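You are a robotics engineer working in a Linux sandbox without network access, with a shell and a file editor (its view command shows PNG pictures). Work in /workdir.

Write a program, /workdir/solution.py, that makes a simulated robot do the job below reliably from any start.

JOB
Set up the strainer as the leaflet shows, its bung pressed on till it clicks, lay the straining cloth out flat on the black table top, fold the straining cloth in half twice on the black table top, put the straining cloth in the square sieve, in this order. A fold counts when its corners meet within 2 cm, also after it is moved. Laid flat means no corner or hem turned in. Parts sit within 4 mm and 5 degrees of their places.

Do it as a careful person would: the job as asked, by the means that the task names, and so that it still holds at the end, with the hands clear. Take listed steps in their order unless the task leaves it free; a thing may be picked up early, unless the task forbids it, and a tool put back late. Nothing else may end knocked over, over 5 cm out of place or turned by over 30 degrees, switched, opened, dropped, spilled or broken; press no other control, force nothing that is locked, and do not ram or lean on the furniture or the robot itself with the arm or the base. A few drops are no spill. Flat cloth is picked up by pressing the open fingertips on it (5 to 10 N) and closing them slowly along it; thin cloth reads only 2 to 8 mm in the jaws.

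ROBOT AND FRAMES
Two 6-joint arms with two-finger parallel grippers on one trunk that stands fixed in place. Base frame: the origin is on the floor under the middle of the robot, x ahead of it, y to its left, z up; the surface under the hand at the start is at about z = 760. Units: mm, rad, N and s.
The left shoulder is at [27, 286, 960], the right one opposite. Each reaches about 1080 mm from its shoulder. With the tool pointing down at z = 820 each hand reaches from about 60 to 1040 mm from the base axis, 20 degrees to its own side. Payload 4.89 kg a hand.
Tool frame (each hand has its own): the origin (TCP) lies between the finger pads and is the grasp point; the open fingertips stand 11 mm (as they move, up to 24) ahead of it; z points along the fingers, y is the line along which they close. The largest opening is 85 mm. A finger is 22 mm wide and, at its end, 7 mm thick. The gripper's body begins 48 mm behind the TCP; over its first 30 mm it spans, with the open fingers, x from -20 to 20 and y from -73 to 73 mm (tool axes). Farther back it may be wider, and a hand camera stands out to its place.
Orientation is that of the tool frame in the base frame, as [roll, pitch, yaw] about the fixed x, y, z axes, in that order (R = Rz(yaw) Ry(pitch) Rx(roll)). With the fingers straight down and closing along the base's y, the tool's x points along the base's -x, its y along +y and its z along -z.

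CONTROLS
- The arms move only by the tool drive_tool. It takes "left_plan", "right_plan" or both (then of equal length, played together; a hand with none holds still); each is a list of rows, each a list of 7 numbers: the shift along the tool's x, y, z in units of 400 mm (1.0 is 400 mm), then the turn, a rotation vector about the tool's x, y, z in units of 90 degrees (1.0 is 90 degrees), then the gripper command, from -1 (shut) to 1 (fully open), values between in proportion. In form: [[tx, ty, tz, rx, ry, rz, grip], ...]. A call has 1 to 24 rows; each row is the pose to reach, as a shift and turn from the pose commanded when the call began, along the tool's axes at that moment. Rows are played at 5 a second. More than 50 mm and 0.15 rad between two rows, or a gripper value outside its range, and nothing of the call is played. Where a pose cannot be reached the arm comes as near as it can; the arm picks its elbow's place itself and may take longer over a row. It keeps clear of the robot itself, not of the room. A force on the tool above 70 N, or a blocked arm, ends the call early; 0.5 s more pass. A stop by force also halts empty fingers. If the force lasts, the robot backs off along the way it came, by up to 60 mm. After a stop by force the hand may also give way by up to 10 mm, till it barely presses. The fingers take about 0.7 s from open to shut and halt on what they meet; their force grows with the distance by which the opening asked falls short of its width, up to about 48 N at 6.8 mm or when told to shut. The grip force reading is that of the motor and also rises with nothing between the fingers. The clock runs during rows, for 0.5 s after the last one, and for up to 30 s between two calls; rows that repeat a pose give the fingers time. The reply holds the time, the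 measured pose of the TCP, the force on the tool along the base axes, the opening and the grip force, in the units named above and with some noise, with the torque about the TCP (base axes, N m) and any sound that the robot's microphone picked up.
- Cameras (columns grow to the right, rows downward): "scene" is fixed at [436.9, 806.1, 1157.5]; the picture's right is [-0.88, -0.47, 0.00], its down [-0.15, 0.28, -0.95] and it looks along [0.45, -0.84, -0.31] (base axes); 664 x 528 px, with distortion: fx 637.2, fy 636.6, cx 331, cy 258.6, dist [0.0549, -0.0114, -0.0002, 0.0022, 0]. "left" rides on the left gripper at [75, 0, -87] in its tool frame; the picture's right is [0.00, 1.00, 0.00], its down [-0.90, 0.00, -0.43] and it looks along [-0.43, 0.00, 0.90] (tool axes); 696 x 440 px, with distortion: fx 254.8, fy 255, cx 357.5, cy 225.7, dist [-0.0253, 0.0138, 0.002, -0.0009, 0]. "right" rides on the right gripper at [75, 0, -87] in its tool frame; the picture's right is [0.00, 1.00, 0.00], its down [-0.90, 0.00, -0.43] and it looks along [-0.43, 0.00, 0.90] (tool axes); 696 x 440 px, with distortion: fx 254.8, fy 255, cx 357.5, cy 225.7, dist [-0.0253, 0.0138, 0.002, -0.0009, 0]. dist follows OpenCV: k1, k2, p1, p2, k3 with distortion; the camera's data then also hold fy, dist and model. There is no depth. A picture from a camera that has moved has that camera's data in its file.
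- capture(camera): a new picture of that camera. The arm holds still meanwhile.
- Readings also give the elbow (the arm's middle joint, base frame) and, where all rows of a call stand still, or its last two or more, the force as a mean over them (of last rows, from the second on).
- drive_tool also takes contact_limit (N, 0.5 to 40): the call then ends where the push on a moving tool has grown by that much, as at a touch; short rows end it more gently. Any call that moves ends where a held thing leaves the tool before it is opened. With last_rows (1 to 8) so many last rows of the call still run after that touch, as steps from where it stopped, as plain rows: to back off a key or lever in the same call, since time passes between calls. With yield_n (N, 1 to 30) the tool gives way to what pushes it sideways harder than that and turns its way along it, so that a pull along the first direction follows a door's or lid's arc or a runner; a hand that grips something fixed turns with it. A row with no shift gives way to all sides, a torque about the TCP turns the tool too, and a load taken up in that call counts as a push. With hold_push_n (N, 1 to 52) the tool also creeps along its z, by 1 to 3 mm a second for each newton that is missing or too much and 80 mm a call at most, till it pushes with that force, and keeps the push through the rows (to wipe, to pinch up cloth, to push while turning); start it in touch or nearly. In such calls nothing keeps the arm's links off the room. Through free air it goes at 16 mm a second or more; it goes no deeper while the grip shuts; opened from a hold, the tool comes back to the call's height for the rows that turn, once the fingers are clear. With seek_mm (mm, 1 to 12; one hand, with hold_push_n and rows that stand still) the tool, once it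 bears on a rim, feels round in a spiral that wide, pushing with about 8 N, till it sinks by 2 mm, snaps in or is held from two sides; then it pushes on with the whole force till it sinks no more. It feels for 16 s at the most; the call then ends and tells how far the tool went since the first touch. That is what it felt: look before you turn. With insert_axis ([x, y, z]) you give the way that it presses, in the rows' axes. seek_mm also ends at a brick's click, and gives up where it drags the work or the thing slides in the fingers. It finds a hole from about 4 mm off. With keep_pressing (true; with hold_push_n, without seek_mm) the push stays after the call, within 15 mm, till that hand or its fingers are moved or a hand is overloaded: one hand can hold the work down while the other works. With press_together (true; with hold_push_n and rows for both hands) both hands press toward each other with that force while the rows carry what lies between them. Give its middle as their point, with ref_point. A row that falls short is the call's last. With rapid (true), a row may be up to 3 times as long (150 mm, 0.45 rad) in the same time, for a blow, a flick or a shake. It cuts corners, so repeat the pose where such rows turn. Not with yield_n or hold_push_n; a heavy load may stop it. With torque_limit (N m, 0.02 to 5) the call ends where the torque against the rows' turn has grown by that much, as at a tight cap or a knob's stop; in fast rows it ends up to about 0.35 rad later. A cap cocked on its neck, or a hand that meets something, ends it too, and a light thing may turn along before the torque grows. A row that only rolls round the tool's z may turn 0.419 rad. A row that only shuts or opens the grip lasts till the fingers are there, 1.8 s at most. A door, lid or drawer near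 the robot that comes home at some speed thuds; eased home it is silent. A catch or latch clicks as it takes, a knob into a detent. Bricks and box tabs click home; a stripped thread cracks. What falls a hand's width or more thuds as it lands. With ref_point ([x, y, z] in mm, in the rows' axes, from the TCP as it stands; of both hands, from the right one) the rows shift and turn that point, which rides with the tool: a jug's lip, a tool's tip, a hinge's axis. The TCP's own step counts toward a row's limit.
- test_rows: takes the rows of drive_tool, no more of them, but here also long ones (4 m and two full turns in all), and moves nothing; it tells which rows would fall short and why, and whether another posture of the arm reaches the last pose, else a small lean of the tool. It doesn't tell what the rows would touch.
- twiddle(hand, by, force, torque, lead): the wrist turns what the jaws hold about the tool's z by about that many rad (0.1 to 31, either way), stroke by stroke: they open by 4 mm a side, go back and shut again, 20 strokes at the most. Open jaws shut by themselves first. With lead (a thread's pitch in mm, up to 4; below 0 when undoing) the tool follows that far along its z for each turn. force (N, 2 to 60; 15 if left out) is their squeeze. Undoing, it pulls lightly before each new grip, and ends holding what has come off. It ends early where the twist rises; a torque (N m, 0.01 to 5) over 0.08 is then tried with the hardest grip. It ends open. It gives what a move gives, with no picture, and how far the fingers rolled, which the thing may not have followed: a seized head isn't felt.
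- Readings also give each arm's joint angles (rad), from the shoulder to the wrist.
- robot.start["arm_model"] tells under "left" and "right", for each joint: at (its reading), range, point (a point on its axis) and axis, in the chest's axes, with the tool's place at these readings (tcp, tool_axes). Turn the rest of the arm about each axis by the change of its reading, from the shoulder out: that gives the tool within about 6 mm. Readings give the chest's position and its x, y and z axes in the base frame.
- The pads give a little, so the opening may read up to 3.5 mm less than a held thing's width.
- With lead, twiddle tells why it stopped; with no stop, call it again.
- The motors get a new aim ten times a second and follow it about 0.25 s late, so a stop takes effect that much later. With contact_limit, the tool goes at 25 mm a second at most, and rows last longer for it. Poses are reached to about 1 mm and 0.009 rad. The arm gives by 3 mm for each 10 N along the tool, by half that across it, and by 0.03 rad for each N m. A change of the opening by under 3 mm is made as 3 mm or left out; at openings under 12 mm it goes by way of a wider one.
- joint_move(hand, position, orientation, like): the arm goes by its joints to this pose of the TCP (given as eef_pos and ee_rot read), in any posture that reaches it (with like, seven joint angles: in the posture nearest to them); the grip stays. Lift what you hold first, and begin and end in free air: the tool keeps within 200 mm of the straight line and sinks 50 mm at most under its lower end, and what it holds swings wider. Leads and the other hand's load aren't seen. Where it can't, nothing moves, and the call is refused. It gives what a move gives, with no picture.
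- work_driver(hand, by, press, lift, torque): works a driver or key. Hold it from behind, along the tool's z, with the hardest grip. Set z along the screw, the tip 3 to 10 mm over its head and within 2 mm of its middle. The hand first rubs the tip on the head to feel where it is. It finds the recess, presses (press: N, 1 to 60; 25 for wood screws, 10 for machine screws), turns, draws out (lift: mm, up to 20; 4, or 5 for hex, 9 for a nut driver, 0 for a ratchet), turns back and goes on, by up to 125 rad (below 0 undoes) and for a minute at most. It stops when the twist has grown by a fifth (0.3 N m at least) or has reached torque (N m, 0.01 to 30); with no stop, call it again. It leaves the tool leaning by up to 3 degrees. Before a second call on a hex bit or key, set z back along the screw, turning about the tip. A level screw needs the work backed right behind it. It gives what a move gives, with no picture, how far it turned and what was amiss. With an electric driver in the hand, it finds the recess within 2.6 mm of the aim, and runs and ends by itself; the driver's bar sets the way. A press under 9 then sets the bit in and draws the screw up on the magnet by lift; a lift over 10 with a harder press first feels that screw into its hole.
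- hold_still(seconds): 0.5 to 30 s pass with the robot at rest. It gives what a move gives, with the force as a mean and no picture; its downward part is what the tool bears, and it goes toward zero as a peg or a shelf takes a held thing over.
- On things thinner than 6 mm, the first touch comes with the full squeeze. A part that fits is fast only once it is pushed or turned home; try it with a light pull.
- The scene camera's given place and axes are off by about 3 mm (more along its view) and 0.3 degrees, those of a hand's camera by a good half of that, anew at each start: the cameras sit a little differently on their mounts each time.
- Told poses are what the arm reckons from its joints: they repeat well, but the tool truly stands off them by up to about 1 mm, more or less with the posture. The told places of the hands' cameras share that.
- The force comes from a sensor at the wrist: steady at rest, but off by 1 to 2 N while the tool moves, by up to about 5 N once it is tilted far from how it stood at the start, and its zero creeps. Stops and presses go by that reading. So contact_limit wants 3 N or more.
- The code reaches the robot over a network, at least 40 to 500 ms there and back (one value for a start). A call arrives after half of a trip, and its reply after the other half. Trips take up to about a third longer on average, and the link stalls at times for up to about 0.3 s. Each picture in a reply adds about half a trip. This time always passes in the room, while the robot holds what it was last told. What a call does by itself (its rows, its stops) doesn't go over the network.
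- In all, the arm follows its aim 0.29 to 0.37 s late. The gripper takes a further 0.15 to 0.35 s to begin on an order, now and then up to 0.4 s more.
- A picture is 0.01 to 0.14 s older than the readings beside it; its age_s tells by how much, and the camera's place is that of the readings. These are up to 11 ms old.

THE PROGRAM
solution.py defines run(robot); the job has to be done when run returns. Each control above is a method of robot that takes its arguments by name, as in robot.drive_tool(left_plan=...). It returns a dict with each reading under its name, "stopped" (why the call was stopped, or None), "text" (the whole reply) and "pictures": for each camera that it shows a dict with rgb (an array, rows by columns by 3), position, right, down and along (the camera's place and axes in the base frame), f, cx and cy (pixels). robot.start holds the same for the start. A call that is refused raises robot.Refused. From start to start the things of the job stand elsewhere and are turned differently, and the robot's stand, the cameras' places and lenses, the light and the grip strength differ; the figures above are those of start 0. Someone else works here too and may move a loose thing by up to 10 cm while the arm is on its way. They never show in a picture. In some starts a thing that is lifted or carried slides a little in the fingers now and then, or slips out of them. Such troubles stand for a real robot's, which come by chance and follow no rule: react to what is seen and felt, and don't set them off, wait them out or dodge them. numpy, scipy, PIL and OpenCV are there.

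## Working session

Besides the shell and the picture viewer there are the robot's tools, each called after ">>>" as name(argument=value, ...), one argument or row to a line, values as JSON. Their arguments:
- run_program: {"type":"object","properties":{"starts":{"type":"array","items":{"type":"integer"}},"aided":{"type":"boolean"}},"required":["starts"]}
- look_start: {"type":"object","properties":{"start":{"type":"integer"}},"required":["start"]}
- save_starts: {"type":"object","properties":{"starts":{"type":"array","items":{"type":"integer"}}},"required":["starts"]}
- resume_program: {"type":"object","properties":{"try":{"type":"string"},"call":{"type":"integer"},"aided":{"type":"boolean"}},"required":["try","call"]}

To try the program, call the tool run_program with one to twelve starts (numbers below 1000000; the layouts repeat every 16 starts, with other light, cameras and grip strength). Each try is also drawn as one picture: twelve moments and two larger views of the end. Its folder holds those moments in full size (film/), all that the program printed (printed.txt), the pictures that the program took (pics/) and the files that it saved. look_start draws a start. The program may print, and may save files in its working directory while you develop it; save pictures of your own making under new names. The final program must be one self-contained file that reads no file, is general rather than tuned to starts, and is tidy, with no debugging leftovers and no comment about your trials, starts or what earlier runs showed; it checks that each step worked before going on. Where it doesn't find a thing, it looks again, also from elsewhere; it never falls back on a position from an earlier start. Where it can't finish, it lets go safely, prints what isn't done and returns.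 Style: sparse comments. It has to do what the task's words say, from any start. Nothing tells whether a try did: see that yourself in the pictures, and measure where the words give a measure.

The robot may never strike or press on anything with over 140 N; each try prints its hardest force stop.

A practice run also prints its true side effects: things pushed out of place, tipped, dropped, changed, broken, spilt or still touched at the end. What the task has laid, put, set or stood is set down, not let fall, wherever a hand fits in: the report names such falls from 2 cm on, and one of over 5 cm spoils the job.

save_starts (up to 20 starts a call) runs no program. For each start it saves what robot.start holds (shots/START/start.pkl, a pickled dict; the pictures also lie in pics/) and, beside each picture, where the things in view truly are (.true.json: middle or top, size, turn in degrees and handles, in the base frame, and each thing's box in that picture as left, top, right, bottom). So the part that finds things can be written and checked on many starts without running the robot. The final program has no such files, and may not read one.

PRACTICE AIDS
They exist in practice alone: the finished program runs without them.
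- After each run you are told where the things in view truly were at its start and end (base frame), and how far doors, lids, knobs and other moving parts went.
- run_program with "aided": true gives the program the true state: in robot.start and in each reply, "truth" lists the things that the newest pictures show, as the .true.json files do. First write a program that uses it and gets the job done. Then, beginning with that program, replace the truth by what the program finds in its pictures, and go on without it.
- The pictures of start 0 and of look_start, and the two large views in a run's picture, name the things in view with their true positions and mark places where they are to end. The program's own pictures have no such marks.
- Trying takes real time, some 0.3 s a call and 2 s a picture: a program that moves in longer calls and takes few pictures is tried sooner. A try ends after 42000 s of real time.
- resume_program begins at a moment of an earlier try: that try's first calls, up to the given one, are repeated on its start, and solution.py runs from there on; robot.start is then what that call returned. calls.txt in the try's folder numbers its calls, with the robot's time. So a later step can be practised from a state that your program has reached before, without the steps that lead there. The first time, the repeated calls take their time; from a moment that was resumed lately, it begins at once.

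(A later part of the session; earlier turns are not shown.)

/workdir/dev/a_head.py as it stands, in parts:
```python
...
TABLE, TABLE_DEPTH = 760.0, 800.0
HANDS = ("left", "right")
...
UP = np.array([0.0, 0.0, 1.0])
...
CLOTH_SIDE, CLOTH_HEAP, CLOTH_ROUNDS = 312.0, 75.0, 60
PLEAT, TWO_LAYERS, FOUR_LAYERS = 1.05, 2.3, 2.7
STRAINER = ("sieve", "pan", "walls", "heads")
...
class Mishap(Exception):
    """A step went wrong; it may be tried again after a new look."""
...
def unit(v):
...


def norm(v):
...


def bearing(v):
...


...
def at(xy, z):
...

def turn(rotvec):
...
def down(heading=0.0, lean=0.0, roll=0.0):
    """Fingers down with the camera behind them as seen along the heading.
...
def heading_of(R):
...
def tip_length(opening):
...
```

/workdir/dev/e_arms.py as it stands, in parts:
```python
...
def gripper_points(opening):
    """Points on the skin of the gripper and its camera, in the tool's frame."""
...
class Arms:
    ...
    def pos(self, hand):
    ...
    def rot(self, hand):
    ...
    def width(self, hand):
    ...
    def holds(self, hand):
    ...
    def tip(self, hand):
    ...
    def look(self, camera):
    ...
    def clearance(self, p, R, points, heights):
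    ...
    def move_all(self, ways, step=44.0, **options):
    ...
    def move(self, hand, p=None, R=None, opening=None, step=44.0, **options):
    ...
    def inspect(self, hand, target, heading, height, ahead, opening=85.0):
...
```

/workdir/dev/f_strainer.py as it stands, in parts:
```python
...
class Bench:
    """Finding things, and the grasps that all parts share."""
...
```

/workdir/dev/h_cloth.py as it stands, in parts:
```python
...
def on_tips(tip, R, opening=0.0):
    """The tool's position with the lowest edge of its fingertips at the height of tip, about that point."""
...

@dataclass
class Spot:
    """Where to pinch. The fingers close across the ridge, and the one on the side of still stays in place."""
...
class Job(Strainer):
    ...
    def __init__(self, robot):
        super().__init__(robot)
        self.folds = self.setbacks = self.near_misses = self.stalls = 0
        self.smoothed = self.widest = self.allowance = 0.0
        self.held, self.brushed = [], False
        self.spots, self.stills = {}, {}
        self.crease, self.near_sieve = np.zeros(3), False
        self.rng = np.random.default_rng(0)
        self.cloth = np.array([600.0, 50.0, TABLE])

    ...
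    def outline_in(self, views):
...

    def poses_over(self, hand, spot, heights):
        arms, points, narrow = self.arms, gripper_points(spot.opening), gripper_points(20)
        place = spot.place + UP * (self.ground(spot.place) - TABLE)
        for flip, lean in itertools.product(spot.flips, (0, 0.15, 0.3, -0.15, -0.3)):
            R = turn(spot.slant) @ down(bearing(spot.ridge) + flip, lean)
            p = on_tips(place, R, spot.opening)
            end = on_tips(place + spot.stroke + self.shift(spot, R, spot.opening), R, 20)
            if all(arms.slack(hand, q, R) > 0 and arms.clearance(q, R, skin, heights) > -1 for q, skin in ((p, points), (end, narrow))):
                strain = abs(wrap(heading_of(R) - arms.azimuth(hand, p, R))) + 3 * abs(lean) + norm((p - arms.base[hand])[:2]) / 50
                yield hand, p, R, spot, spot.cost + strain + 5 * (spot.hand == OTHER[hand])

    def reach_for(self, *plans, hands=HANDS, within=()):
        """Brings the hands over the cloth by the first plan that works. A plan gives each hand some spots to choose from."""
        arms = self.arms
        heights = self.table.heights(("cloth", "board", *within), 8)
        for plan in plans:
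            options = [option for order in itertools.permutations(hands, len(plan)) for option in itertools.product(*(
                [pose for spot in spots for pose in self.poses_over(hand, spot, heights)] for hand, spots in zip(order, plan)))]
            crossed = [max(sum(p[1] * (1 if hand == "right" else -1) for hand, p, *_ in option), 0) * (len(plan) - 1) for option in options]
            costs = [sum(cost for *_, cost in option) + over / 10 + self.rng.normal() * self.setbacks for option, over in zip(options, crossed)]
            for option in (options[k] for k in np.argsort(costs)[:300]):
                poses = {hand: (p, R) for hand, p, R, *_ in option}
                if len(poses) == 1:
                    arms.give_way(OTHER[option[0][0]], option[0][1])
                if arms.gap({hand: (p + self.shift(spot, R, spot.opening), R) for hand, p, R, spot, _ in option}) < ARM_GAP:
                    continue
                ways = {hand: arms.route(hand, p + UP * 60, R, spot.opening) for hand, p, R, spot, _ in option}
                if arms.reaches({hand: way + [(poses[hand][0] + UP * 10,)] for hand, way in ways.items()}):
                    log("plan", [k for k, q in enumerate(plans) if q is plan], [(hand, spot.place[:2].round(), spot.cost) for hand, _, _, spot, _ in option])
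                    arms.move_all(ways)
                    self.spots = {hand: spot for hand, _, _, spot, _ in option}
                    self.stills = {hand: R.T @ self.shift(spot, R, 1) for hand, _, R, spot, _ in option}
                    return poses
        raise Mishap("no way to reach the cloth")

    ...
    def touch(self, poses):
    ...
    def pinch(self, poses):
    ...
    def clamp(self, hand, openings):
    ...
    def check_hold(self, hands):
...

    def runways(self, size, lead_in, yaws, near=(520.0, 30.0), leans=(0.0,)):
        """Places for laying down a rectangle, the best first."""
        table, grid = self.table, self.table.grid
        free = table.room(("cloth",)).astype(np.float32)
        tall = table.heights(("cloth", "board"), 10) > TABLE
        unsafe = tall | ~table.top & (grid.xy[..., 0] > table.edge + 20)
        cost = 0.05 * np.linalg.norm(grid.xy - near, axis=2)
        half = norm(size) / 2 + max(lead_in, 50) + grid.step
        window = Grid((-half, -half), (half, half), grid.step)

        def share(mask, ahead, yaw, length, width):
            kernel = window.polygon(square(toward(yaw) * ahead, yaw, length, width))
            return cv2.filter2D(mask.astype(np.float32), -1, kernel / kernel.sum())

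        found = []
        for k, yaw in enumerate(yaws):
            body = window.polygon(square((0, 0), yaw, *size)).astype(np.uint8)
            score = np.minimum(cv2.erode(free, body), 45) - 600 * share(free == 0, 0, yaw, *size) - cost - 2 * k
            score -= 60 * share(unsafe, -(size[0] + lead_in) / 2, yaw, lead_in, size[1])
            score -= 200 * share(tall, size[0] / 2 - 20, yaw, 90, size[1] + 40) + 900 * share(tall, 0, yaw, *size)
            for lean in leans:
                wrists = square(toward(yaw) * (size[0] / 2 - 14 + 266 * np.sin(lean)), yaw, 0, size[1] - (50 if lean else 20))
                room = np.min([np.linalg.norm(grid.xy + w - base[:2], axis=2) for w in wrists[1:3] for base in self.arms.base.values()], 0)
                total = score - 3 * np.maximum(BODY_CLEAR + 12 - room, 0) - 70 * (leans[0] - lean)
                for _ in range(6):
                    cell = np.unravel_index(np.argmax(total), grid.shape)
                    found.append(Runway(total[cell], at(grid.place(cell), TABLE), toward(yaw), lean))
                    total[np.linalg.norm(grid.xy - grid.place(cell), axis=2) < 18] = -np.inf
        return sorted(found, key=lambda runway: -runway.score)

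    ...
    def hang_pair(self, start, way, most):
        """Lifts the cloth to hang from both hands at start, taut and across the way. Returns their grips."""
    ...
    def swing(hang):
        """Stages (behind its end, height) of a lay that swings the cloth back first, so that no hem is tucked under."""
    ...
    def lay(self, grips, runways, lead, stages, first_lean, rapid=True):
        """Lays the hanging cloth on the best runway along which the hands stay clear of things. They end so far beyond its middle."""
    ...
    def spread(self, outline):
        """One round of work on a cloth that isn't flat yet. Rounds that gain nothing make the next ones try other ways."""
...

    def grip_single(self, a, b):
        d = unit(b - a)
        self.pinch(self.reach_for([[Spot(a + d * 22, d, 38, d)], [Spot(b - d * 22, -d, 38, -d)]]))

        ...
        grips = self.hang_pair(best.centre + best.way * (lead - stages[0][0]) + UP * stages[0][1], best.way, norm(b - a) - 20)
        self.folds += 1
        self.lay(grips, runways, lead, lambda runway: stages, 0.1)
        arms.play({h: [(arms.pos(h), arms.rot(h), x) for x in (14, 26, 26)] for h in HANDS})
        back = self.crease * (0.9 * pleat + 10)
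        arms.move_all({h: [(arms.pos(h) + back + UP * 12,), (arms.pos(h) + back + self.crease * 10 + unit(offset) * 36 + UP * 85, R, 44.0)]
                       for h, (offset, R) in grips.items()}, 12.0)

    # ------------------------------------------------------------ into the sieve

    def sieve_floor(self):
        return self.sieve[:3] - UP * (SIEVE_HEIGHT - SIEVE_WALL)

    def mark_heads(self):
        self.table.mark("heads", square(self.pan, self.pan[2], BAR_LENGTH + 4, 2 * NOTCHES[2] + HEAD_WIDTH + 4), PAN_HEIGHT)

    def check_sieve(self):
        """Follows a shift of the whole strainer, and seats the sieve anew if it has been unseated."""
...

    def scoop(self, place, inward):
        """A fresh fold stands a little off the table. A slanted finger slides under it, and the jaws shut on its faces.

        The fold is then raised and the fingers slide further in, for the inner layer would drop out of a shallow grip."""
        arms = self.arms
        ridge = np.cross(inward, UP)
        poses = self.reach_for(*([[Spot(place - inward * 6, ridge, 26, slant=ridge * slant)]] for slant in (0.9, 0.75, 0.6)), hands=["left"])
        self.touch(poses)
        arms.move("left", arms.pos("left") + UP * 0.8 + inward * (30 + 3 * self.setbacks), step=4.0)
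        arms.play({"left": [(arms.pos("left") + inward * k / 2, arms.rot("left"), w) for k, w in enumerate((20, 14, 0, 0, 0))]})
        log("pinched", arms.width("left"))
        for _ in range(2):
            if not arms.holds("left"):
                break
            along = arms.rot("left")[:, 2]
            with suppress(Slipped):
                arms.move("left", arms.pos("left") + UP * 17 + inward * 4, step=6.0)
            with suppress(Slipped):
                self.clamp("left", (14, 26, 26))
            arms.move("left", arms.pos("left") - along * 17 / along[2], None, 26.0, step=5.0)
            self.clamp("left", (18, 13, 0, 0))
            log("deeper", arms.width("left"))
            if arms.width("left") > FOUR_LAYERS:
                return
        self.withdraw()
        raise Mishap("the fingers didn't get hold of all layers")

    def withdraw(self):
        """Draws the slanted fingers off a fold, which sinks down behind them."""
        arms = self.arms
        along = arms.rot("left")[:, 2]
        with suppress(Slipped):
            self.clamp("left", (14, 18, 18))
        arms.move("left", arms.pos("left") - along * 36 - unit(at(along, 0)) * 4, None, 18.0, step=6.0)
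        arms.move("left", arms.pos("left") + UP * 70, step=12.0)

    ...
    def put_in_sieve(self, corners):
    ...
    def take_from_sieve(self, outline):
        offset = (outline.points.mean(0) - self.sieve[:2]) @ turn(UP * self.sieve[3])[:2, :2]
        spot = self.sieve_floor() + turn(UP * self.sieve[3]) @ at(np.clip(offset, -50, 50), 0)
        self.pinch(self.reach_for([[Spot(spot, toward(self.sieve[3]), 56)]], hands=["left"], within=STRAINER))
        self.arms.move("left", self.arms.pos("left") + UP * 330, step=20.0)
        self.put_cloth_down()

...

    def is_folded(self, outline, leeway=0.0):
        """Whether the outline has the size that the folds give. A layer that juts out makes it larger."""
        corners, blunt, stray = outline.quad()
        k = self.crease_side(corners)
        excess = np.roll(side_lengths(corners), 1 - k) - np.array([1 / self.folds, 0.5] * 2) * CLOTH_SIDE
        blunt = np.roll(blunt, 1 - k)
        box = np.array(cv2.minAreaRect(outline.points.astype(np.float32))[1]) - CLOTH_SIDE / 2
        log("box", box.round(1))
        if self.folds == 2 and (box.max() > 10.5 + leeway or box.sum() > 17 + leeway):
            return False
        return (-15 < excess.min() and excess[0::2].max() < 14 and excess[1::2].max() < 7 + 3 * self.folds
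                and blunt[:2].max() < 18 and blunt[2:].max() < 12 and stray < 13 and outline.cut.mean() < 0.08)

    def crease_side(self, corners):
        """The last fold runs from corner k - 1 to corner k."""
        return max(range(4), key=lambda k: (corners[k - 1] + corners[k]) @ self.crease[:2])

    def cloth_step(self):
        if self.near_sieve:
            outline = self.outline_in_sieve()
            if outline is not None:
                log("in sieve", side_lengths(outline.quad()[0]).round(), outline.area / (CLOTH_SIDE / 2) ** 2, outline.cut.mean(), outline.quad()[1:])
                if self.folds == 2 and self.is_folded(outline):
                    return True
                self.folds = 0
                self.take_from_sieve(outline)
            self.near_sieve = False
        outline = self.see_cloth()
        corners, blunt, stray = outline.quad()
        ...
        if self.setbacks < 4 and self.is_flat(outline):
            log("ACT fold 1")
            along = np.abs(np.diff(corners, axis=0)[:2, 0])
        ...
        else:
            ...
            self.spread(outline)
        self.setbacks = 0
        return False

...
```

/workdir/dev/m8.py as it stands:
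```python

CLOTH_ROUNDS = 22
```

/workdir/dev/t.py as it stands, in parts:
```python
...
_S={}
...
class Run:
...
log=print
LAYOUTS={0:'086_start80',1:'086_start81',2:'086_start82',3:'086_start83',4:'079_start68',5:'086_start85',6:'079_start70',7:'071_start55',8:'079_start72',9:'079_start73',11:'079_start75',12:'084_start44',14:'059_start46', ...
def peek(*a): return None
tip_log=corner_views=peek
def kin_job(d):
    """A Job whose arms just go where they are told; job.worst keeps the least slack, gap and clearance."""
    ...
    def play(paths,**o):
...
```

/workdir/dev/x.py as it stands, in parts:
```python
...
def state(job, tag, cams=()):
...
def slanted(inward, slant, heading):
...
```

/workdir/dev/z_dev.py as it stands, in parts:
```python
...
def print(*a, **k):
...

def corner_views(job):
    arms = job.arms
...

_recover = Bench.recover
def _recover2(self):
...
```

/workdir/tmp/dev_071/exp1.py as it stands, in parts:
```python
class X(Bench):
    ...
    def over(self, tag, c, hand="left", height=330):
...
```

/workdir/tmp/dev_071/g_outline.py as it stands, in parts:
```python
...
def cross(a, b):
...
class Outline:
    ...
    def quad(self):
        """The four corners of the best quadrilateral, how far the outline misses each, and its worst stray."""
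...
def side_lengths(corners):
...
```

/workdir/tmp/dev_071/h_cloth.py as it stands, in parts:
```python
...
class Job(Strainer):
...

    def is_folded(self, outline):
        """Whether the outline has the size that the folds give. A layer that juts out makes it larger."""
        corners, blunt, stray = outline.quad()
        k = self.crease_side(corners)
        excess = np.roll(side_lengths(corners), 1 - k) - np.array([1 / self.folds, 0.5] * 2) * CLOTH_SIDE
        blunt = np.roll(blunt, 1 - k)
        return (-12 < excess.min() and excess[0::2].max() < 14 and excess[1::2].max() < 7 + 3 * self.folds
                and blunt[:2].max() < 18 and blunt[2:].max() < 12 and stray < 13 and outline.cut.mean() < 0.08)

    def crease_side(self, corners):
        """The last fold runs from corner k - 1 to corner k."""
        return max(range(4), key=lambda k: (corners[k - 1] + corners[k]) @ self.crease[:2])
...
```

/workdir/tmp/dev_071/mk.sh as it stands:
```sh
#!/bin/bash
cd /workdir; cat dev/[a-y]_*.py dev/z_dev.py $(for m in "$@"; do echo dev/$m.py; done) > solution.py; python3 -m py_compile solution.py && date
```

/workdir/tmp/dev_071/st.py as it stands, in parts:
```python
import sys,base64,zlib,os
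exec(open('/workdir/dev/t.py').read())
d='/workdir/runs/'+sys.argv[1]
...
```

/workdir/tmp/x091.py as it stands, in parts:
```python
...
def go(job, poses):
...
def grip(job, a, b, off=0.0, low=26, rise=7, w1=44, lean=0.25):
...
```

```bash
cd /workdir && sed -n 1,75p dev/f_strainer.py; sed -n 1,75p dev/b_view.py
```

```text
# ---------------------------------------------------------------- the job

class Bench:
    """Finding things, and the grasps that all parts share."""

    def __init__(self, robot):
        self.table = Table()
        self.arms = Arms(robot, self.table)
        self.pan = self.sieve = self.sighting = self.lead = None
        self.pan_lost, self.first_views = False, []

    def overview(self, shift=0.0):
        views = []
        for x, lean in ((400.0, -0.1), (690.0, 0.0)):
            self.arms.move_all({h: [(at(self.arms.pos(h), max(self.arms.pos(h)[2], TABLE + 300)),),
                                    ([x + shift, y + shift, TABLE + 440], down(0, lean), 85.0)]
                                for h, y in zip(HANDS, (260, -210))}, 48.0)
            views += [self.arms.look(h) for h in HANDS]
        return views

    def survey(self):
        table = self.table
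        for shift in (0.0, 60.0, -50.0):
            views = self.overview(shift)
            pan = search_pan(views)
            if pan is not None and table.find_top(views) and table.find_board(views) and table.find_leaflet(views):
                break
        else:
            raise Mishap("the table, the pan, the board or the leaflet can't be seen")
        self.set_pan(pan)
        table.trim_top()
        self.note_loose_things(views)
        self.first_views = views
        self.calibrate_on_pan()
        return True

    def note_loose_things(self, views):
        table = self.table
        sieve = search_sieve(views, table.grid)
        if sieve is not None:
            self.mark_sieve(sieve)
        cloth = table.cloth_in(views)
        if cloth is not None:
            table.things["cloth"] = morph(cloth, cv2.MORPH_DILATE, 1), CLOTH_HEAP

    def set_pan(self, pose):
        self.pan = pose
        grid = self.table.grid
        outer, inner = (grid.polygon(square(pose, pose[2], PAN_SIDE + extra)) for extra in (2, -12))
        self.table.things.update(pan=(outer, PAN_HEIGHT), walls=(outer & ~inner, PAN_HEIGHT))

    def mark_sieve(self, pose):
        self.table.mark("sieve", square(pose, pose[3], SIEVE_SIDE + 2), pose[2] - TABLE + 2)

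    def pan_point(self, x=0.0, y=0.0, z=0.0):
        return at(self.pan, TABLE) + turn(UP * self.pan[2]) @ [x, y, z]

    def calibrate_on_pan(self):
        """Measures the pan from several sides, and with it how the left camera sits on its hand."""
        arms = self.arms
        for _ in range(3):
            rim = self.pan_point(z=PAN_HEIGHT)
            radial = bearing(rim - arms.base["left"])
            views = [arms.inspect("left", rim, radial + h, height, ahead)
                     for h, height, ahead in ((0.1, 300, 50), (1.6, 250, 30), (-1.3, 260, 30), (-1.3, 170, 40))]
            pose, mount, share = fit_outline(views, [v.grey for v in views], pan_outline, self.pan, [20, 20, 0.2], 2,
                                             (9, 4, 2.5, 2), arms.mount["left"])
            notches = notch_evidence(views, pose)
            log("pan", pose, mount, share, notches)
            if share > 0.8 and abs(notches) > 1.5:
                pose[2] = wrap(pose[2] + (notches < 0) * np.pi / 2, np.pi)
                arms.mount["left"] = mount
                return self.set_pan(pose)
            self.search_for_pan()

# ---------------------------------------------------------------- pictures

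class View:
    """A picture, its camera, and the pixels that the gripper doesn't hide."""

    def __init__(self, pic, opening=None, mount=None):
        self.rgb = np.ascontiguousarray(pic["rgb"])
        u, _, vt = np.linalg.svd(np.array([pic["right"], pic["down"], pic["along"]], float))
        self.told = np.array(pic["position"], float), u @ vt
        self.K = np.array([[pic["f"], 0, pic["cx"]], [0, pic.get("fy", pic["f"]), pic["cy"]], [0, 0, 1.0]])
        self.dist = np.array(pic.get("dist", np.zeros(5)), float)
        self.remount(np.zeros(6) if mount is None else mount)
        self.clear = np.full(self.rgb.shape[:2], 255, np.uint8)
        self.clear[:3] = self.clear[-3:] = self.clear[:, :3] = self.clear[:, -3:] = 0
        if opening is not None:
            self.tool = self.told[1].T @ CAMERA_AXES
            self.tcp = self.told[0] - self.tool @ CAMERA_AT
            self.hide_gripper(opening)
        self.colour = self.balanced()
        self.grey = self.colour.mean(2)

    def remount(self, mount):
        """Applies the camera's mounting error: a shift and a turn in its own axes."""
        pos, axes = self.told
        self.pos, self.axes = pos + mount[:3] @ axes, turn(mount[3:]) @ axes

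    def hide(self, points, margin=9):
        hull = cv2.convexHull(np.clip(self.project(points), -2000, 2000).astype(np.int32))
        cv2.fillConvexPoly(self.clear, hull, 0)
        cv2.polylines(self.clear, [hull], True, 0, 2 * margin)

    def hide_gripper(self, opening):
        w, tip = opening / 2, tip_length(opening)
        for s in (-1, 1):
            pad = box_corners((-11, 11), (s * w, s * (w + 8)), (tip, tip - 38))
            back = box_corners((-13, 13), (s * (w + 2), s * (w + 18)), (tip - 22, tip - 48))
            joint = box_corners((-18, 18), (s * (w + 2), s * (w + 34)), (tip - 44, tip - 52))
            root = box_corners((-18, 18), (s * 10, s * 68), (-78,))
            for part in (pad, back, np.vstack([joint, root])):
                self.hide(self.tcp + part @ self.tool.T)
        self.hide(self.tcp + box_corners((-30, 25), (-30, 30), (-66, -90)) @ self.tool.T)
        if opening < 30:
            self.hide(self.tcp + box_corners((-18, 18), (-20, 20), (-26, -60)) @ self.tool.T)

    def balanced(self):
        """The picture with the table's grey made neutral."""
        img = self.rgb.astype(np.float32)
        px = cv2.blur(img, (5, 5))[::4, ::4][self.clear[::4, ::4] > 0] + 1
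        ratio = np.log(px / px.mean(1, keepdims=True))
        level = px.mean(1)
        plain = (np.ptp(ratio, axis=1) < 0.45) & (level > 25) & (level < np.percentile(level, 70))
        cast = np.median(ratio[plain], axis=0) if plain.sum() > 50 else np.zeros(3)
        return img * np.exp(-cast).astype(np.float32)

    def project(self, points):
        c = (np.asarray(points, float) - self.pos) @ self.axes.T
        depth = np.maximum(c[..., 2], 1e-3)
        x, y = np.clip(c[..., 0] / depth, -4, 4), np.clip(c[..., 1] / depth, -4, 4)
        k1, k2, p1, p2, k3 = self.dist
        r2 = np.minimum(x * x + y * y, 3.2)
        gain = 1 + r2 * (k1 + r2 * (k2 + r2 * k3))
        u = x * gain + 2 * p1 * x * y + p2 * (r2 + 2 * x * x)
        v = y * gain + p1 * (r2 + 2 * y * y) + 2 * p2 * x * y
        return np.stack([self.K[0, 0] * u + self.K[0, 2], self.K[1, 1] * v + self.K[1, 2]], -1)

    def rays(self, px):
        px = np.asarray(px, float)
        flat = cv2.undistortPoints(px.reshape(-1, 1, 2), self.K, self.dist).reshape(-1, 2)
        d = np.c_[flat, np.ones(len(flat))] @ self.axes
        return (d / np.linalg.norm(d, axis=1, keepdims=True)).reshape(*px.shape[:-1], 3)

    def on_plane(self, px, z):
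        d = self.rays(px)
        return self.pos + d * ((z - self.pos[2]) / np.minimum(d[..., 2:], -1e-3))
```

```bash
cd /workdir && python3 - <<'E'
s=open('dev/h_cloth.py').read()

s=s.replace('''@dataclass
class Spot:''','''def slanted(inward, slant):
    """Fingers that point down and inward, one of them under the other."""
    return turn(np.cross(inward, UP) * slant) @ down(bearing(inward) - np.pi / 2)


def on_lower_tip(tip, R, opening):
    """The tool's position with the lower finger's lowest edge at tip."""
    return tip + R[:, 1] * np.sign(R[2, 1]) * (opening / 2 + 8) - R[:, 2] * tip_length(opening)


@dataclass
class Spot:''',1)

a=s.index("    def grip_single(self, a, b):"); b=s.index("    # ------------------------------------------------------------ into the sieve")
new='''    def fold_once(self, corners, blunt):
        """Takes the cloth by the middles of two opposite sides, and lays it down doubled. The hands keep their hold."""
        middles, plans = [at((corners[k - 1] + corners[k]) / 2, TABLE) for k in range(4)], []
        for k in sorted(range(4), key=lambda k: middles[k][1] + 6 * blunt[k - 1])[:2]:
            d = unit(middles[k - 2] - middles[k])
            # The right hand's camera faces the middle, which leaves its wrist room for turning the cloth over.
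            plans.append([[Spot(middles[k - 2] - d * GRIP_IN, -d, 38, -d)], [Spot(middles[k] + d * GRIP_IN, d, 38, d, flips=(np.pi,))]])
        self.pinch(self.reach_for(*plans, orders=[HANDS]))
        yaws = np.pi + np.radians([0, 10, -10, 20, -20, 30, -30])
        runways = self.runways((CLOTH_SIDE / 2 + 24, CLOTH_SIDE), 60, yaws, (500.0, 60.0), (0.7, 0.55, 0.4, 0.25), 30)
        lead, stages = CLOTH_SIDE / 4 - 14.5, self.swing(CLOTH_SIDE / 2 - 13)
        for runway in runways:
            runway.score -= self.turning_cost(runway.centre + runway.way * lead, -runway.way, runway.lean)
        runways.sort(key=lambda runway: -runway.score)
        best = runways[0]
        grips = self.hang_pair(best.centre + best.way * (lead - stages[0][0]) + UP * stages[0][1], best.way, CLOTH_SIDE - 20)
        self.lay(grips, runways, lead, lambda runway: stages, 0.1)

    def slant_at(self, corner, inward, sense, slants):
        """The greatest slant with which the left hand, and its way in or out, fits at a corner of the doubled cloth."""
        arms, heights = self.arms, self.table.heights(("cloth",), 6)
        heights[heights <= TABLE] -= 20
        along = np.cross(inward, UP)
        stops = [(-30, 22, 2), (-90, -22, 2), (-30, 0, 20)] if sense > 0 else [(-30, -22, 2), (-30, 8, 30)]
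        for slant in slants:
            R = slanted(inward, sense * slant)
            places = [on_lower_tip(corner + along * x + inward * y + UP * z, R, 34) for x, y, z in stops]
            if all(arms.slack("left", p, R) > 8 and arms.clearance(p, R, gripper_points(34), heights) > 0 for p in places):
                return slant
        return 0.0

    def turning_cost(self, middle, along, lean):
        """How awkward the second fold would be with the middle of the first one there."""
        inward = np.cross(UP, along)
        first, last = (self.slant_at(middle + along * HEM_OUT - sense * inward * CLOTH_SIDE / 2, inward, sense, slants)
                       for sense, slants in ((1, FIRST_SLANTS), (-1, LAST_SLANTS)))
        R = turn(np.cross(along, UP) * lean) @ down(bearing(inward))
        p = on_tips(middle + inward * (CLOTH_SIDE / 2 - GRIP_IN), R)
        room = self.arms.clearance(p, R, gripper_points(18), self.table.heights(("cloth",), 6))
        return 150 * (0.8 - first) + 40 * (0.8 - last) + 300 * (not first or not last or room < -2)

    def let_go(self, hand):
        """Opens the hand that has laid the first fold down, and draws it off."""
        arms = self.arms
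        with suppress(Slipped):
            self.clamp(hand, (14, 26, 26))
        back = arms.pos(hand) + self.crease * 27
        arms.move_all({hand: [(back + UP * 12,), (back + UP * 85, down(heading_of(arms.rot(hand))), 44.0)]}, 12.0)

    def free_corners(self, held):
        """The doubled cloth's free corners, right and left, or None if the fold is amiss."""
        along, inward = -self.crease, np.cross(self.crease, UP)
        _S["tag"] = "half"
        outline = self.outline_in([self.arms.inspect("left", self.cloth, 0.0, 420, 75)])
        if outline is None:
            return None
        corners, blunt, _ = outline.quad()
        first = int(np.argmax(corners @ (along - inward)[:2]))
        (right, left, crease_end, _), blunt = np.roll(corners, -first, 0), np.roll(blunt, -first)
        offset = at(right, TABLE) - held - along * HEM_OUT + inward * GRIP_IN
        log("half", right.round(), left.round(), crease_end.round(), blunt.round(), offset.round(), norm(left - right), norm(left - crease_end))
        if (abs(norm(left - right) - CLOTH_SIDE) < 14 and -12 < norm(left - crease_end) - CLOTH_SIDE / 2 < 14
                and blunt[:2].max() < 12 and norm(offset) < 20):
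            return at(right, TABLE), at(left, TABLE)
        return None

    def shut_on(self, tip):
        """Shuts the slanted left hand while its lower finger stays at tip."""
        arms = self.arms
        R, steps = arms.rot("left"), np.r_[np.linspace(arms.width("left"), 16, 4), 8, 3, 3, 3]
        arms.play({"left": [(on_lower_tip(tip, R, before) + R[:, 0] * 0.3 * (k % 2) * (k < 5), R, opening * (opening > 12))
                            for k, (before, opening) in enumerate(zip(steps, steps[1:]))]})

    def grip_corner(self, held, corner):
        """The right hand raises the crease's end. A finger of the left one goes under the edge there, and follows it to the corner."""
        arms, along, inward = self.arms, -self.crease, np.cross(self.crease, UP)
        R, Q = slanted(inward, self.slant_at(corner, inward, 1, FIRST_SLANTS) or FIRST_SLANTS[-1]), arms.rot("right")
        under = held + along * 52 + inward * ((corner - held) @ inward / 2 + 9) + UP * 1.5
        end = corner - along * 29 + inward * 19 + UP * 1.5
        outside = on_lower_tip(under - inward * 42, R, 34)
        arms.move_all({"left": [(at(held + along * 150 + inward * 120, TABLE + 150), slanted(inward, 0), 34.0),
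                                (at(outside + along * 15 + inward * 20, TABLE + 90), R)]}, 30.0)
        for attempt in range(3):
            arms.move_all({"left": [(outside + UP * 25, R, 34.0), (outside,)]}, 25.0)
            arms.move("right", on_tips(held + along * 19 + inward * 6 + UP * (52 + 10 * attempt), Q), step=8.0)
            log("STATE raised", state(self))
            arms.move("left", on_lower_tip(under, R, 34), step=6.0)
            arms.move_all({"left": [(on_lower_tip(end, R, 34),)], "right": [(on_tips(held + UP * 22, Q),)]}, 5.0)
            self.shut_on(end)
            log("STATE shut", state(self, "left"))
            self.check_hold(["right"])
            if arms.width("left") > TWO_LAYERS:
                return
            self.withdraw()
        raise Mishap("the fingers didn't get hold of both layers")

    def turn_over(self, right, left):
        """Carries the held half over the other one, like a page, and lets go."""
        arms, inward = self.arms, unit(left - right)
        last = self.slant_at(left, inward, -1, LAST_SLANTS) or LAST_SLANTS[-1]
        first, Q = np.arccos(-arms.rot("left")[2, 2]), arms.rot("right")
        starts = {h: at(arms.tip(h), TABLE) for h in HANDS}
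        spans = {h: inward * (2 * ((left + right) / 2 - starts[h]) @ inward - 2) for h in HANDS}
        ways = {h: [] for h in HANDS}
        for share, height, angle in ((0.12, 42, 0.4), (0.35, 88, 1.15), (0.57, 104, 1.8), (0.8, 76, 2.45), (0.96, 32, 2.95), (1, 6, np.pi)):
            turned = slanted(inward, np.clip(np.pi / 2 - angle, -last, first)), turn(-Q[:, 2] * angle) @ Q
            for hand, R, slack in zip(HANDS, turned, (0, 5)):
                ways[hand].append((on_tips(starts[hand] + spans[hand] * share + UP * height - self.crease * slack * np.sin(angle), R), R))
        arms.move_all(ways, 10.0)
        log("STATE down", first, last, state(self))
        self.check_hold(HANDS)
        with suppress(Slipped):
            arms.play({h: [(arms.pos(h), arms.rot(h), opening) for opening in (14, 18, 18)] for h in HANDS})
        arms.move_all({h: [(arms.pos(h) + back * x + UP * z,) for x, z in ((18, 13), (30, 26), (30, 90))]
                       for h, back in zip(HANDS, (inward, self.crease))}, 7.0)
        log("STATE off", state(self))
        self.cloth, self.crease = self.cloth + inward * CLOTH_SIDE / 4, -inward

    def fold_twice(self, corners, blunt):
        self.fold_once(corners, blunt)
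        log("STATE fold1", state(self))
        self.let_go("left")
        held = at(self.arms.tip("right"), TABLE)
        free = self.free_corners(held)
        if free is None:
            return self.let_go("right")
        self.grip_corner(held, free[0])
        self.turn_over(*free)
        self.folded = True

'''
s=s[:a]+new+s[b:]

a=s.index("    def scoop(self, place, inward):"); b=s.index("    def withdraw(self):")
new='''    def scoop(self, place, inward):
        """A fresh fold stands off the table as a roll. A slanted finger goes under it, and the jaws shut on its faces.

        The fold is then raised and the fingers slide further in, for the inner layer would drop out of a shallow grip."""
        arms, ridge = self.arms, np.cross(inward, UP)
        poses = self.reach_for(*([[Spot(place + inward * 2, ridge, 36, slant=ridge * slant)]] for slant in (0.9, 0.75, 0.6)), orders=[["left"]])
        self.touch(poses)
        arms.move("left", arms.pos("left") + UP * 0.8 + inward * (30 + 3 * self.setbacks), step=4.0)
        self.shut_on(arms.pos("left") - on_lower_tip(np.zeros(3), arms.rot("left"), 36))
        log("STATE scooped", state(self))
        for _ in range(2):
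            if not arms.holds("left"):
                break
            along = arms.rot("left")[:, 2]
            with suppress(Slipped):
                arms.move("left", arms.pos("left") + UP * 17 + inward * 4, step=6.0)
            with suppress(Slipped):
                self.clamp("left", (14, 26, 26))
            arms.move("left", arms.pos("left") - along * 17 / along[2], None, 26.0, step=5.0)
            self.clamp("left", (18, 13, 0, 0))
            log("STATE deeper", state(self, "left"))
            if arms.width("left") > FOUR_LAYERS:
                return
        self.withdraw()
        raise Mishap("the fingers didn't get hold of all layers")

'''
s=s[:a]+new+s[b:]
s=s.replace('''def reach_for(self, *plans, hands=HANDS, within=()):''','''def reach_for(self, *plans, orders=None, within=()):''')
s=s.replace('''for order in itertools.permutations(hands, len(plan)) for option''','''for order in orders or itertools.permutations(HANDS, len(plan)) for option''')
s=s.replace('''hands=["left"], within=STRAINER''','''orders=[["left"]], within=STRAINER''')
s=s.replace("near=(520.0, 30.0), leans=(0.0,)):","near=(520.0, 30.0), leans=(0.0,), spacing=18):")
s=s.replace("axis=2) < 18] = -np.inf","axis=2) < spacing] = -np.inf")
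s=s.replace("self.folds = self.setbacks = self.near_misses = self.stalls = 0","self.setbacks = self.near_misses = self.stalls = 0")
s=s.replace("self.crease, self.near_sieve = np.zeros(3), False","self.crease, self.folded, self.near_sieve = np.zeros(3), False, False")

a=s.index("    def is_folded(self"); b=s.index("    def crease_side")
s=s[:a]+'''    def is_folded(self, outline):
        """Whether the outline has the size that two folds give. A layer that juts out makes it larger."""
        corners, blunt, stray = outline.quad()
        k = self.crease_side(corners)
        excess, blunt = np.roll(side_lengths(corners), 1 - k) - CLOTH_SIDE / 2, np.roll(blunt, 1 - k)
        box = np.array(cv2.minAreaRect(outline.points.astype(np.float32))[1]) - CLOTH_SIDE / 2
        log("box", box.round(1), excess.round(1), blunt.round(1), round(stray, 1))
        return (box.max() < 17 and box.sum() < 25 and -15 < excess.min() and excess.max() < 16
                and blunt[:2].max() < 18 and blunt[2:].max() < 12 and stray < 13 and outline.cut.mean() < 0.08)

'''+s[b:]
s=s.replace('''                if self.folds == 2 and self.is_folded(outline):
                    return True
                self.folds = 0
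''','''                if self.folded and self.is_folded(outline):
                    return True
                self.folded = False
''')
a=s.index('            log("ACT fold 1")'); b=s.index("        self.setbacks = 0\n        return False")
s=s[:a]+'''            log("ACT fold")
            self.smoothed, self.widest, self.held = 0.0, 0.0, []
            self.fold_twice(corners, blunt)
            self.check_sieve()
        elif self.folded and self.setbacks < 4 and self.is_folded(outline):
            log("ACT transfer")
            self.put_in_sieve(corners)
        else:
            self.folded = False
            self.spread(outline)
'''+s[b:]
open('dev/h_cloth.py','w').write(s)

s=open('dev/a_head.py').read()
s=s.replace("PLEAT, TWO_LAYERS, FOUR_LAYERS = 1.05, 2.3, 2.7","PLEAT, TWO_LAYERS, FOUR_LAYERS = 1.05, 1.4, 2.7\nGRIP_IN, HEM_OUT = 22.0, 143.0\nFIRST_SLANTS, LAST_SLANTS = (0.8, 0.7, 0.6), (0.8, 0.6, 0.4, 0.25)")
open('dev/a_head.py','w').write(s)

s=open('dev/z_dev.py').read()
a=s.index("def corner_views"); b=s.index("_recover = Bench.recover")
s=s[:a]+'''def state(job, *cams):
    a = job.arms
    cloth = _S.get("cloth"); _S["cloth"] = False
    K = peek(job, "state")
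    for h in cams:
        _S["tag"] = "grip"; a.look(h)
    _S["cloth"] = cloth
    hands = [(round(a.width(h), 1), (a.tip(h) - UP * TABLE).round().astype(int).tolist()) for h in HANDS]
    if K is None: return hands
    return hands, (K - UP * TABLE).round().astype(int).tolist(), "gap", int(max(norm(p - q) for p in K for q in K))

'''+s[b:]
open('dev/z_dev.py','w').write(s)
s=open('dev/t.py').read()
s=s.replace("tip_log=corner_views=peek","tip_log=state=peek\nLAYOUTS.update({10:'096_start106',13:'096_start109',1:'096_start97',2:'096_start98',9:'096_start105',12:'096_start108'})")
open('dev/t.py','w').write(s)
E
grep -n "self.folds\|corner_views" dev/h_cloth.py dev/m8.py dev/stdata.py dev/st.py; cat dev/stdata.py | cut -c1-200 | tail -11
cat > tmp/k2.py <<'E'
import time
for L in range(16):
    job=kin_job(LAYOUTS[L]);arms=job.arms
    t0=time.time()
    yaws = np.pi + np.radians([0, 10, -10, 20, -20, 30, -30])
    rs = job.runways((CLOTH_SIDE / 2 + 24, CLOTH_SIDE), 60, yaws, (500.0, 60.0), (0.7, 0.55, 0.4, 0.25), 30)
    lead=CLOTH_SIDE / 4 - 14.5
    cs=[job.turning_cost(r.centre + r.way * lead, -r.way, r.lean) for r in rs]
    print(L,'pan',job.pan.round(1),'edge',round(job.table.edge),round(time.time()-t0,1),'s  first',round(rs[0].score),round(cs[0]))
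    for k in np.argsort([c-r.score for c,r in zip(cs,rs)])[:2]:
        r=rs[k];along=-r.way;inward=np.cross(UP,along);m=r.centre+r.way*lead
        print('    ',r.centre[:2].round(),round(np.degrees(bearing(along))),r.lean,round(r.score),round(cs[k]),[job.slant_at(m + along * HEM_OUT - sense * inward * CLOTH_SIDE / 2, inward, sense, slants) for sense, slants in ((1, FIRST_SLANTS), (-1, LAST_SLANTS))])
E
dev/py < tmp/k2.py
```

```text
def resumed(robot):
    import zlib, base64
    st = pickle.loads(zlib.decompress(base64.b64decode(b'eJzt3W3MnfddH3AfO66rKBOwWSVaNboXI7MmFEHbF4WN9pBobdUbe5unVmw8FDt2ctI6cXDurGpEJb+JE0/31km9wisQ2iYVacAkHgRM0+RUIKFJk3gQIIGKuiGQQCBU+oK3wQ93u/Tyw/+
    job = Job(robot)
    job.table.__dict__.update(st["table"] | {"grid": job.table.grid})
    job.table.edge = job.table.grid.xy[job.table.top][:, 0].min() - 4
    job.pan, job.sieve, job.arms.mount = st["pan"], st["sieve"], st["mount"]
    job.table.mark("sieve", square(job.sieve, job.sieve[3], SIEVE_SIDE), job.sieve[2] - TABLE + 2)
    pickle.dump(st, open("state.pkl", "wb"))
    _S["cloth"] = True
    return job
0 pan [821.4 319.3   0. ] edge 353 3.2 s  first 45 300
     [501.  61.] 0 0.25 13 0 [0.8, 0.8]
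     [501.  31.] 0 0.25 12 0 [0.8, 0.8]
1 pan [666.2 468.6   0.7] edge 251 3.2 s  first 42 300
     [531. 109.] 0 0.25 11 0 [0.8, 0.8]
     [441. 109.] 0 0.25 10 0 [0.8, 0.8]
2 pan [641.9 215.4   0.5] edge 251 3.2 s  first 38 300
     [387. -17.] 0 0.25 6 0 [0.8, 0.8]
     [414.  -8.] 10 0.25 4 0 [0.8, 0.8]
3 pan [806.1 313.6  -0.2] edge 353 3.1 s  first 45 300
     [501.  61.] 0 0.25 13 0 [0.8, 0.8]
     [501.  31.] 0 0.25 12 0 [0.8, 0.8]
4 pan [677.5 449.9   1.5] edge 302 3.2 s  first 44 300
     [489.  82.] 0 0.25 12 0 [0.8, 0.8]
     [519.  85.] 0 0.25 12 0 [0.8, 0.8]
5 pan [739.3 353.9   0.8] edge 353 3.1 s  first 45 300
     [501.  61.] 0 0.25 13 0 [0.8, 0.8]
     [501.  31.] 0 0.25 12 0 [0.8, 0.8]
6 pan [732.  387.9   1.5] edge 254 3.2 s  first 35 300
     [447. 115.] 0 0.25 10 0 [0.8, 0.8]
     [447. 145.] 0 0.25 8 0 [0.8, 0.8]
7 pan [601.7 344.3  -1.4] edge 206 3.3 s  first 38 315
     [384.  34.] 0 0.25 8 0 [0.8, 0.8]
     [360.  52.] 0 0.25 6 0 [0.8, 0.8]
8 pan [561.5 416.4   0.1] edge 206 3.3 s  first 36 332
     [414.  79.] 10 0.25 7 0 [0.8, 0.8]
     [384.  70.] 10 0.25 6 8 [0.8, 0.6]
9 pan [710.3 381.9   1.5] edge 203 3.1 s  first 45 300
     [501.  61.] 0 0.25 13 0 [0.8, 0.8]
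     [477.  43.] 0 0.25 12 0 [0.8, 0.8]
10 pan [517.5 346.8   0.1] edge 206 3.4 s  first 43 322
     [510.  10.] -20 0.25 3 0 [0.8, 0.8]
     [480.   7.] -20 0.25 3 0 [0.8, 0.8]
11 pan [615.5 434.7  -1.2] edge 203 3.3 s  first 45 308
     [471.  61.] 0 0.25 12 0 [0.8, 0.8]
     [501.  61.] 10 0.25 11 0 [0.8, 0.8]
12 pan [726.6 450.1  -1.4] edge 302 3.3 s  first 43 300
     [501. 100.] 0 0.25 11 0 [0.8, 0.8]
     [471. 100.] 0 0.25 11 0 [0.8, 0.8]
13 pan [717.2 371.2  -0.3] edge 254 3.2 s  first 45 300
     [501.  61.] 0 0.25 13 0 [0.8, 0.8]
     [477.  43.] 0 0.25 12 0 [0.8, 0.8]
14 pan [760.7 274.4  -0.4] edge 353 3.2 s  first 43 300
     [495.  28.] 0 0.25 12 0 [0.8, 0.8]
     [540. -38.] -20 0.25 0 0 [0.8, 0.8]
15 pan [676.1 358.4   1.5] edge 203 3.1 s  first 14 322
     [459. 166.] 20 0.25 -21 0 [0.8, 0.8]
     [450. 175.] 30 0.25 -14 22 [0.8, 0.25]
```

```bash
cd /workdir && python3 - <<'E'
s=open('dev/h_cloth.py').read()
s=s.replace('''    def poses_over(self''','''    def obstacles(self):
        """The heights of all that a hand near the table must keep clear of."""
        heights = self.table.heights(("cloth",), 6)
        return heights - 20 * (heights <= TABLE)

    def poses_over(self''',1)
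s=s.replace('''        arms = self.arms
        heights = self.table.heights(("cloth",), 6)
        points = {h: np.vstack([gripper_points(0), gripper_points(46) - self.stills[h] * 46]) for h in HANDS}
        heights[heights <= TABLE] -= 20
''','''        arms, heights = self.arms, self.obstacles()
        points = {h: np.vstack([gripper_points(0), gripper_points(46) - self.stills[h] * 46]) for h in HANDS}
''')
s=s.replace('''    def slant_at(self, corner, inward, sense, slants):''','''    def slant_at(self, corner, inward, sense, heights):''')
s=s.replace('''        arms, heights = self.arms, self.table.heights(("cloth",), 6)
        heights[heights <= TABLE] -= 20
        along = np.cross(inward, UP)
''','''        arms, along = self.arms, np.cross(inward, UP)
''')
s=s.replace("        for slant in slants:\n","        for slant in FIRST_SLANTS if sense > 0 else LAST_SLANTS:\n")
s=s.replace('''    def turning_cost(self, middle, along, lean):''','''    def turning_cost(self, middle, along, lean, heights):''')
s=s.replace('''inward * CLOTH_SIDE / 2, inward, sense, slants)
                       for sense, slants in ((1, FIRST_SLANTS), (-1, LAST_SLANTS)))''','''inward * CLOTH_SIDE / 2, inward, sense, heights) for sense in (1, -1))''')
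s=s.replace('''        room = self.arms.clearance(p, R, gripper_points(18), self.table.heights(("cloth",), 6))
''','''        room = self.arms.clearance(p, R, gripper_points(18), heights)
''').replace("or room < -2)","or room < 0)")
s=s.replace('''        for runway in runways:
            runway.score -= self.turning_cost(runway.centre + runway.way * lead, -runway.way, runway.lean)''','''        heights = self.obstacles()
        for runway in runways:
            runway.score -= self.turning_cost(runway.centre + runway.way * lead, -runway.way, runway.lean, heights)''')
s=s.replace("self.slant_at(corner, inward, 1, FIRST_SLANTS)","self.slant_at(corner, inward, 1, self.obstacles())").replace("self.slant_at(left, inward, -1, LAST_SLANTS)","self.slant_at(left, inward, -1, self.obstacles())")
open('dev/h_cloth.py','w').write(s)
s=open('tmp/k2.py').read()
s=s.replace("-r.way, r.lean)","-r.way, r.lean,H)").replace("    t0=time","    H=job.obstacles()\n    t0=time").replace("inward, sense, slants) for sense, slants in ((1, FIRST_SLANTS), (-1, LAST_SLANTS))","inward, sense, H) for sense in (1,-1)")
open('tmp/k2.py','w').write(s)
E
dev/py < tmp/k2.py
```

```text
0 pan [821.4 319.3   0. ] edge 353 2.1 s  first 45 0
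     [501.  61.] 0 0.7 45 0 [0.8, 0.8]
     [501.  31.] 0 0.7 44 0 [0.8, 0.8]
1 pan [666.2 468.6   0.7] edge 251 2.1 s  first 42 0
     [528. 109.] 0 0.7 42 0 [0.8, 0.8]
     [516. 121.] 10 0.7 40 0 [0.8, 0.8]
2 pan [641.9 215.4   0.5] edge 251 2.2 s  first 38 0
     [387. -14.] 0 0.7 38 0 [0.8, 0.8]
     [387.  16.] 0 0.7 32 0 [0.8, 0.8]
3 pan [806.1 313.6  -0.2] edge 353 2.1 s  first 45 0
     [501.  61.] 0 0.7 45 0 [0.8, 0.8]
     [501.  31.] 0 0.7 44 0 [0.8, 0.8]
4 pan [677.5 449.9   1.5] edge 302 2.2 s  first 44 0
     [507.  85.] 0 0.7 44 0 [0.8, 0.8]
     [462.  49.] 0 0.7 43 0 [0.8, 0.8]
5 pan [739.3 353.9   0.8] edge 353 2.2 s  first 45 0
     [501.  61.] 0 0.7 45 0 [0.8, 0.8]
     [501.  31.] 0 0.7 44 0 [0.8, 0.8]
6 pan [732.  387.9   1.5] edge 254 2.3 s  first 35 0
     [492. 136.] 20 0.7 35 0 [0.8, 0.8]
     [522. 136.] 20 0.7 31 0 [0.8, 0.8]
7 pan [601.7 344.3  -1.4] edge 206 2.2 s  first 38 15
     [399.  61.] 10 0.7 29 0 [0.8, 0.8]
     [393.  31.] 0 0.55 24 0 [0.8, 0.8]
8 pan [561.5 416.4   0.1] edge 206 2.3 s  first 36 332
     [420.  73.] 10 0.55 21 0 [0.8, 0.8]
     [414.  79.] 10 0.4 18 0 [0.8, 0.8]
9 pan [710.3 381.9   1.5] edge 203 2.1 s  first 45 0
     [501.  61.] 0 0.7 45 0 [0.8, 0.8]
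     [477.  43.] 0 0.7 44 0 [0.8, 0.8]
10 pan [517.5 346.8   0.1] edge 206 2.2 s  first 43 22
     [444. -14.] -10 0.7 36 0 [0.8, 0.8]
     [510.  10.] -20 0.7 34 0 [0.8, 0.8]
11 pan [615.5 434.7  -1.2] edge 203 2.2 s  first 45 8
     [471.  55.] 0 0.7 44 0 [0.8, 0.8]
     [501.  61.] 10 0.7 43 0 [0.8, 0.8]
12 pan [726.6 450.1  -1.4] edge 302 2.2 s  first 43 0
     [522. 100.] 0 0.7 43 0 [0.8, 0.8]
     [561. 109.] 10 0.7 39 0 [0.8, 0.8]
13 pan [717.2 371.2  -0.3] edge 254 2.2 s  first 45 0
     [501.  61.] 0 0.7 45 0 [0.8, 0.8]
     [477.  43.] 0 0.7 44 0 [0.8, 0.8]
14 pan [760.7 274.4  -0.4] edge 353 2.1 s  first 43 0
     [495.  28.] 0 0.7 43 0 [0.8, 0.8]
     [495.  28.] 0 0.55 33 0 [0.8, 0.8]
15 pan [676.1 358.4   1.5] edge 203 2.2 s  first 14 22
     [459. 172.] 30 0.7 14 22 [0.8, 0.25]
     [456. 169.] 30 0.55 1 22 [0.8, 0.25]
```

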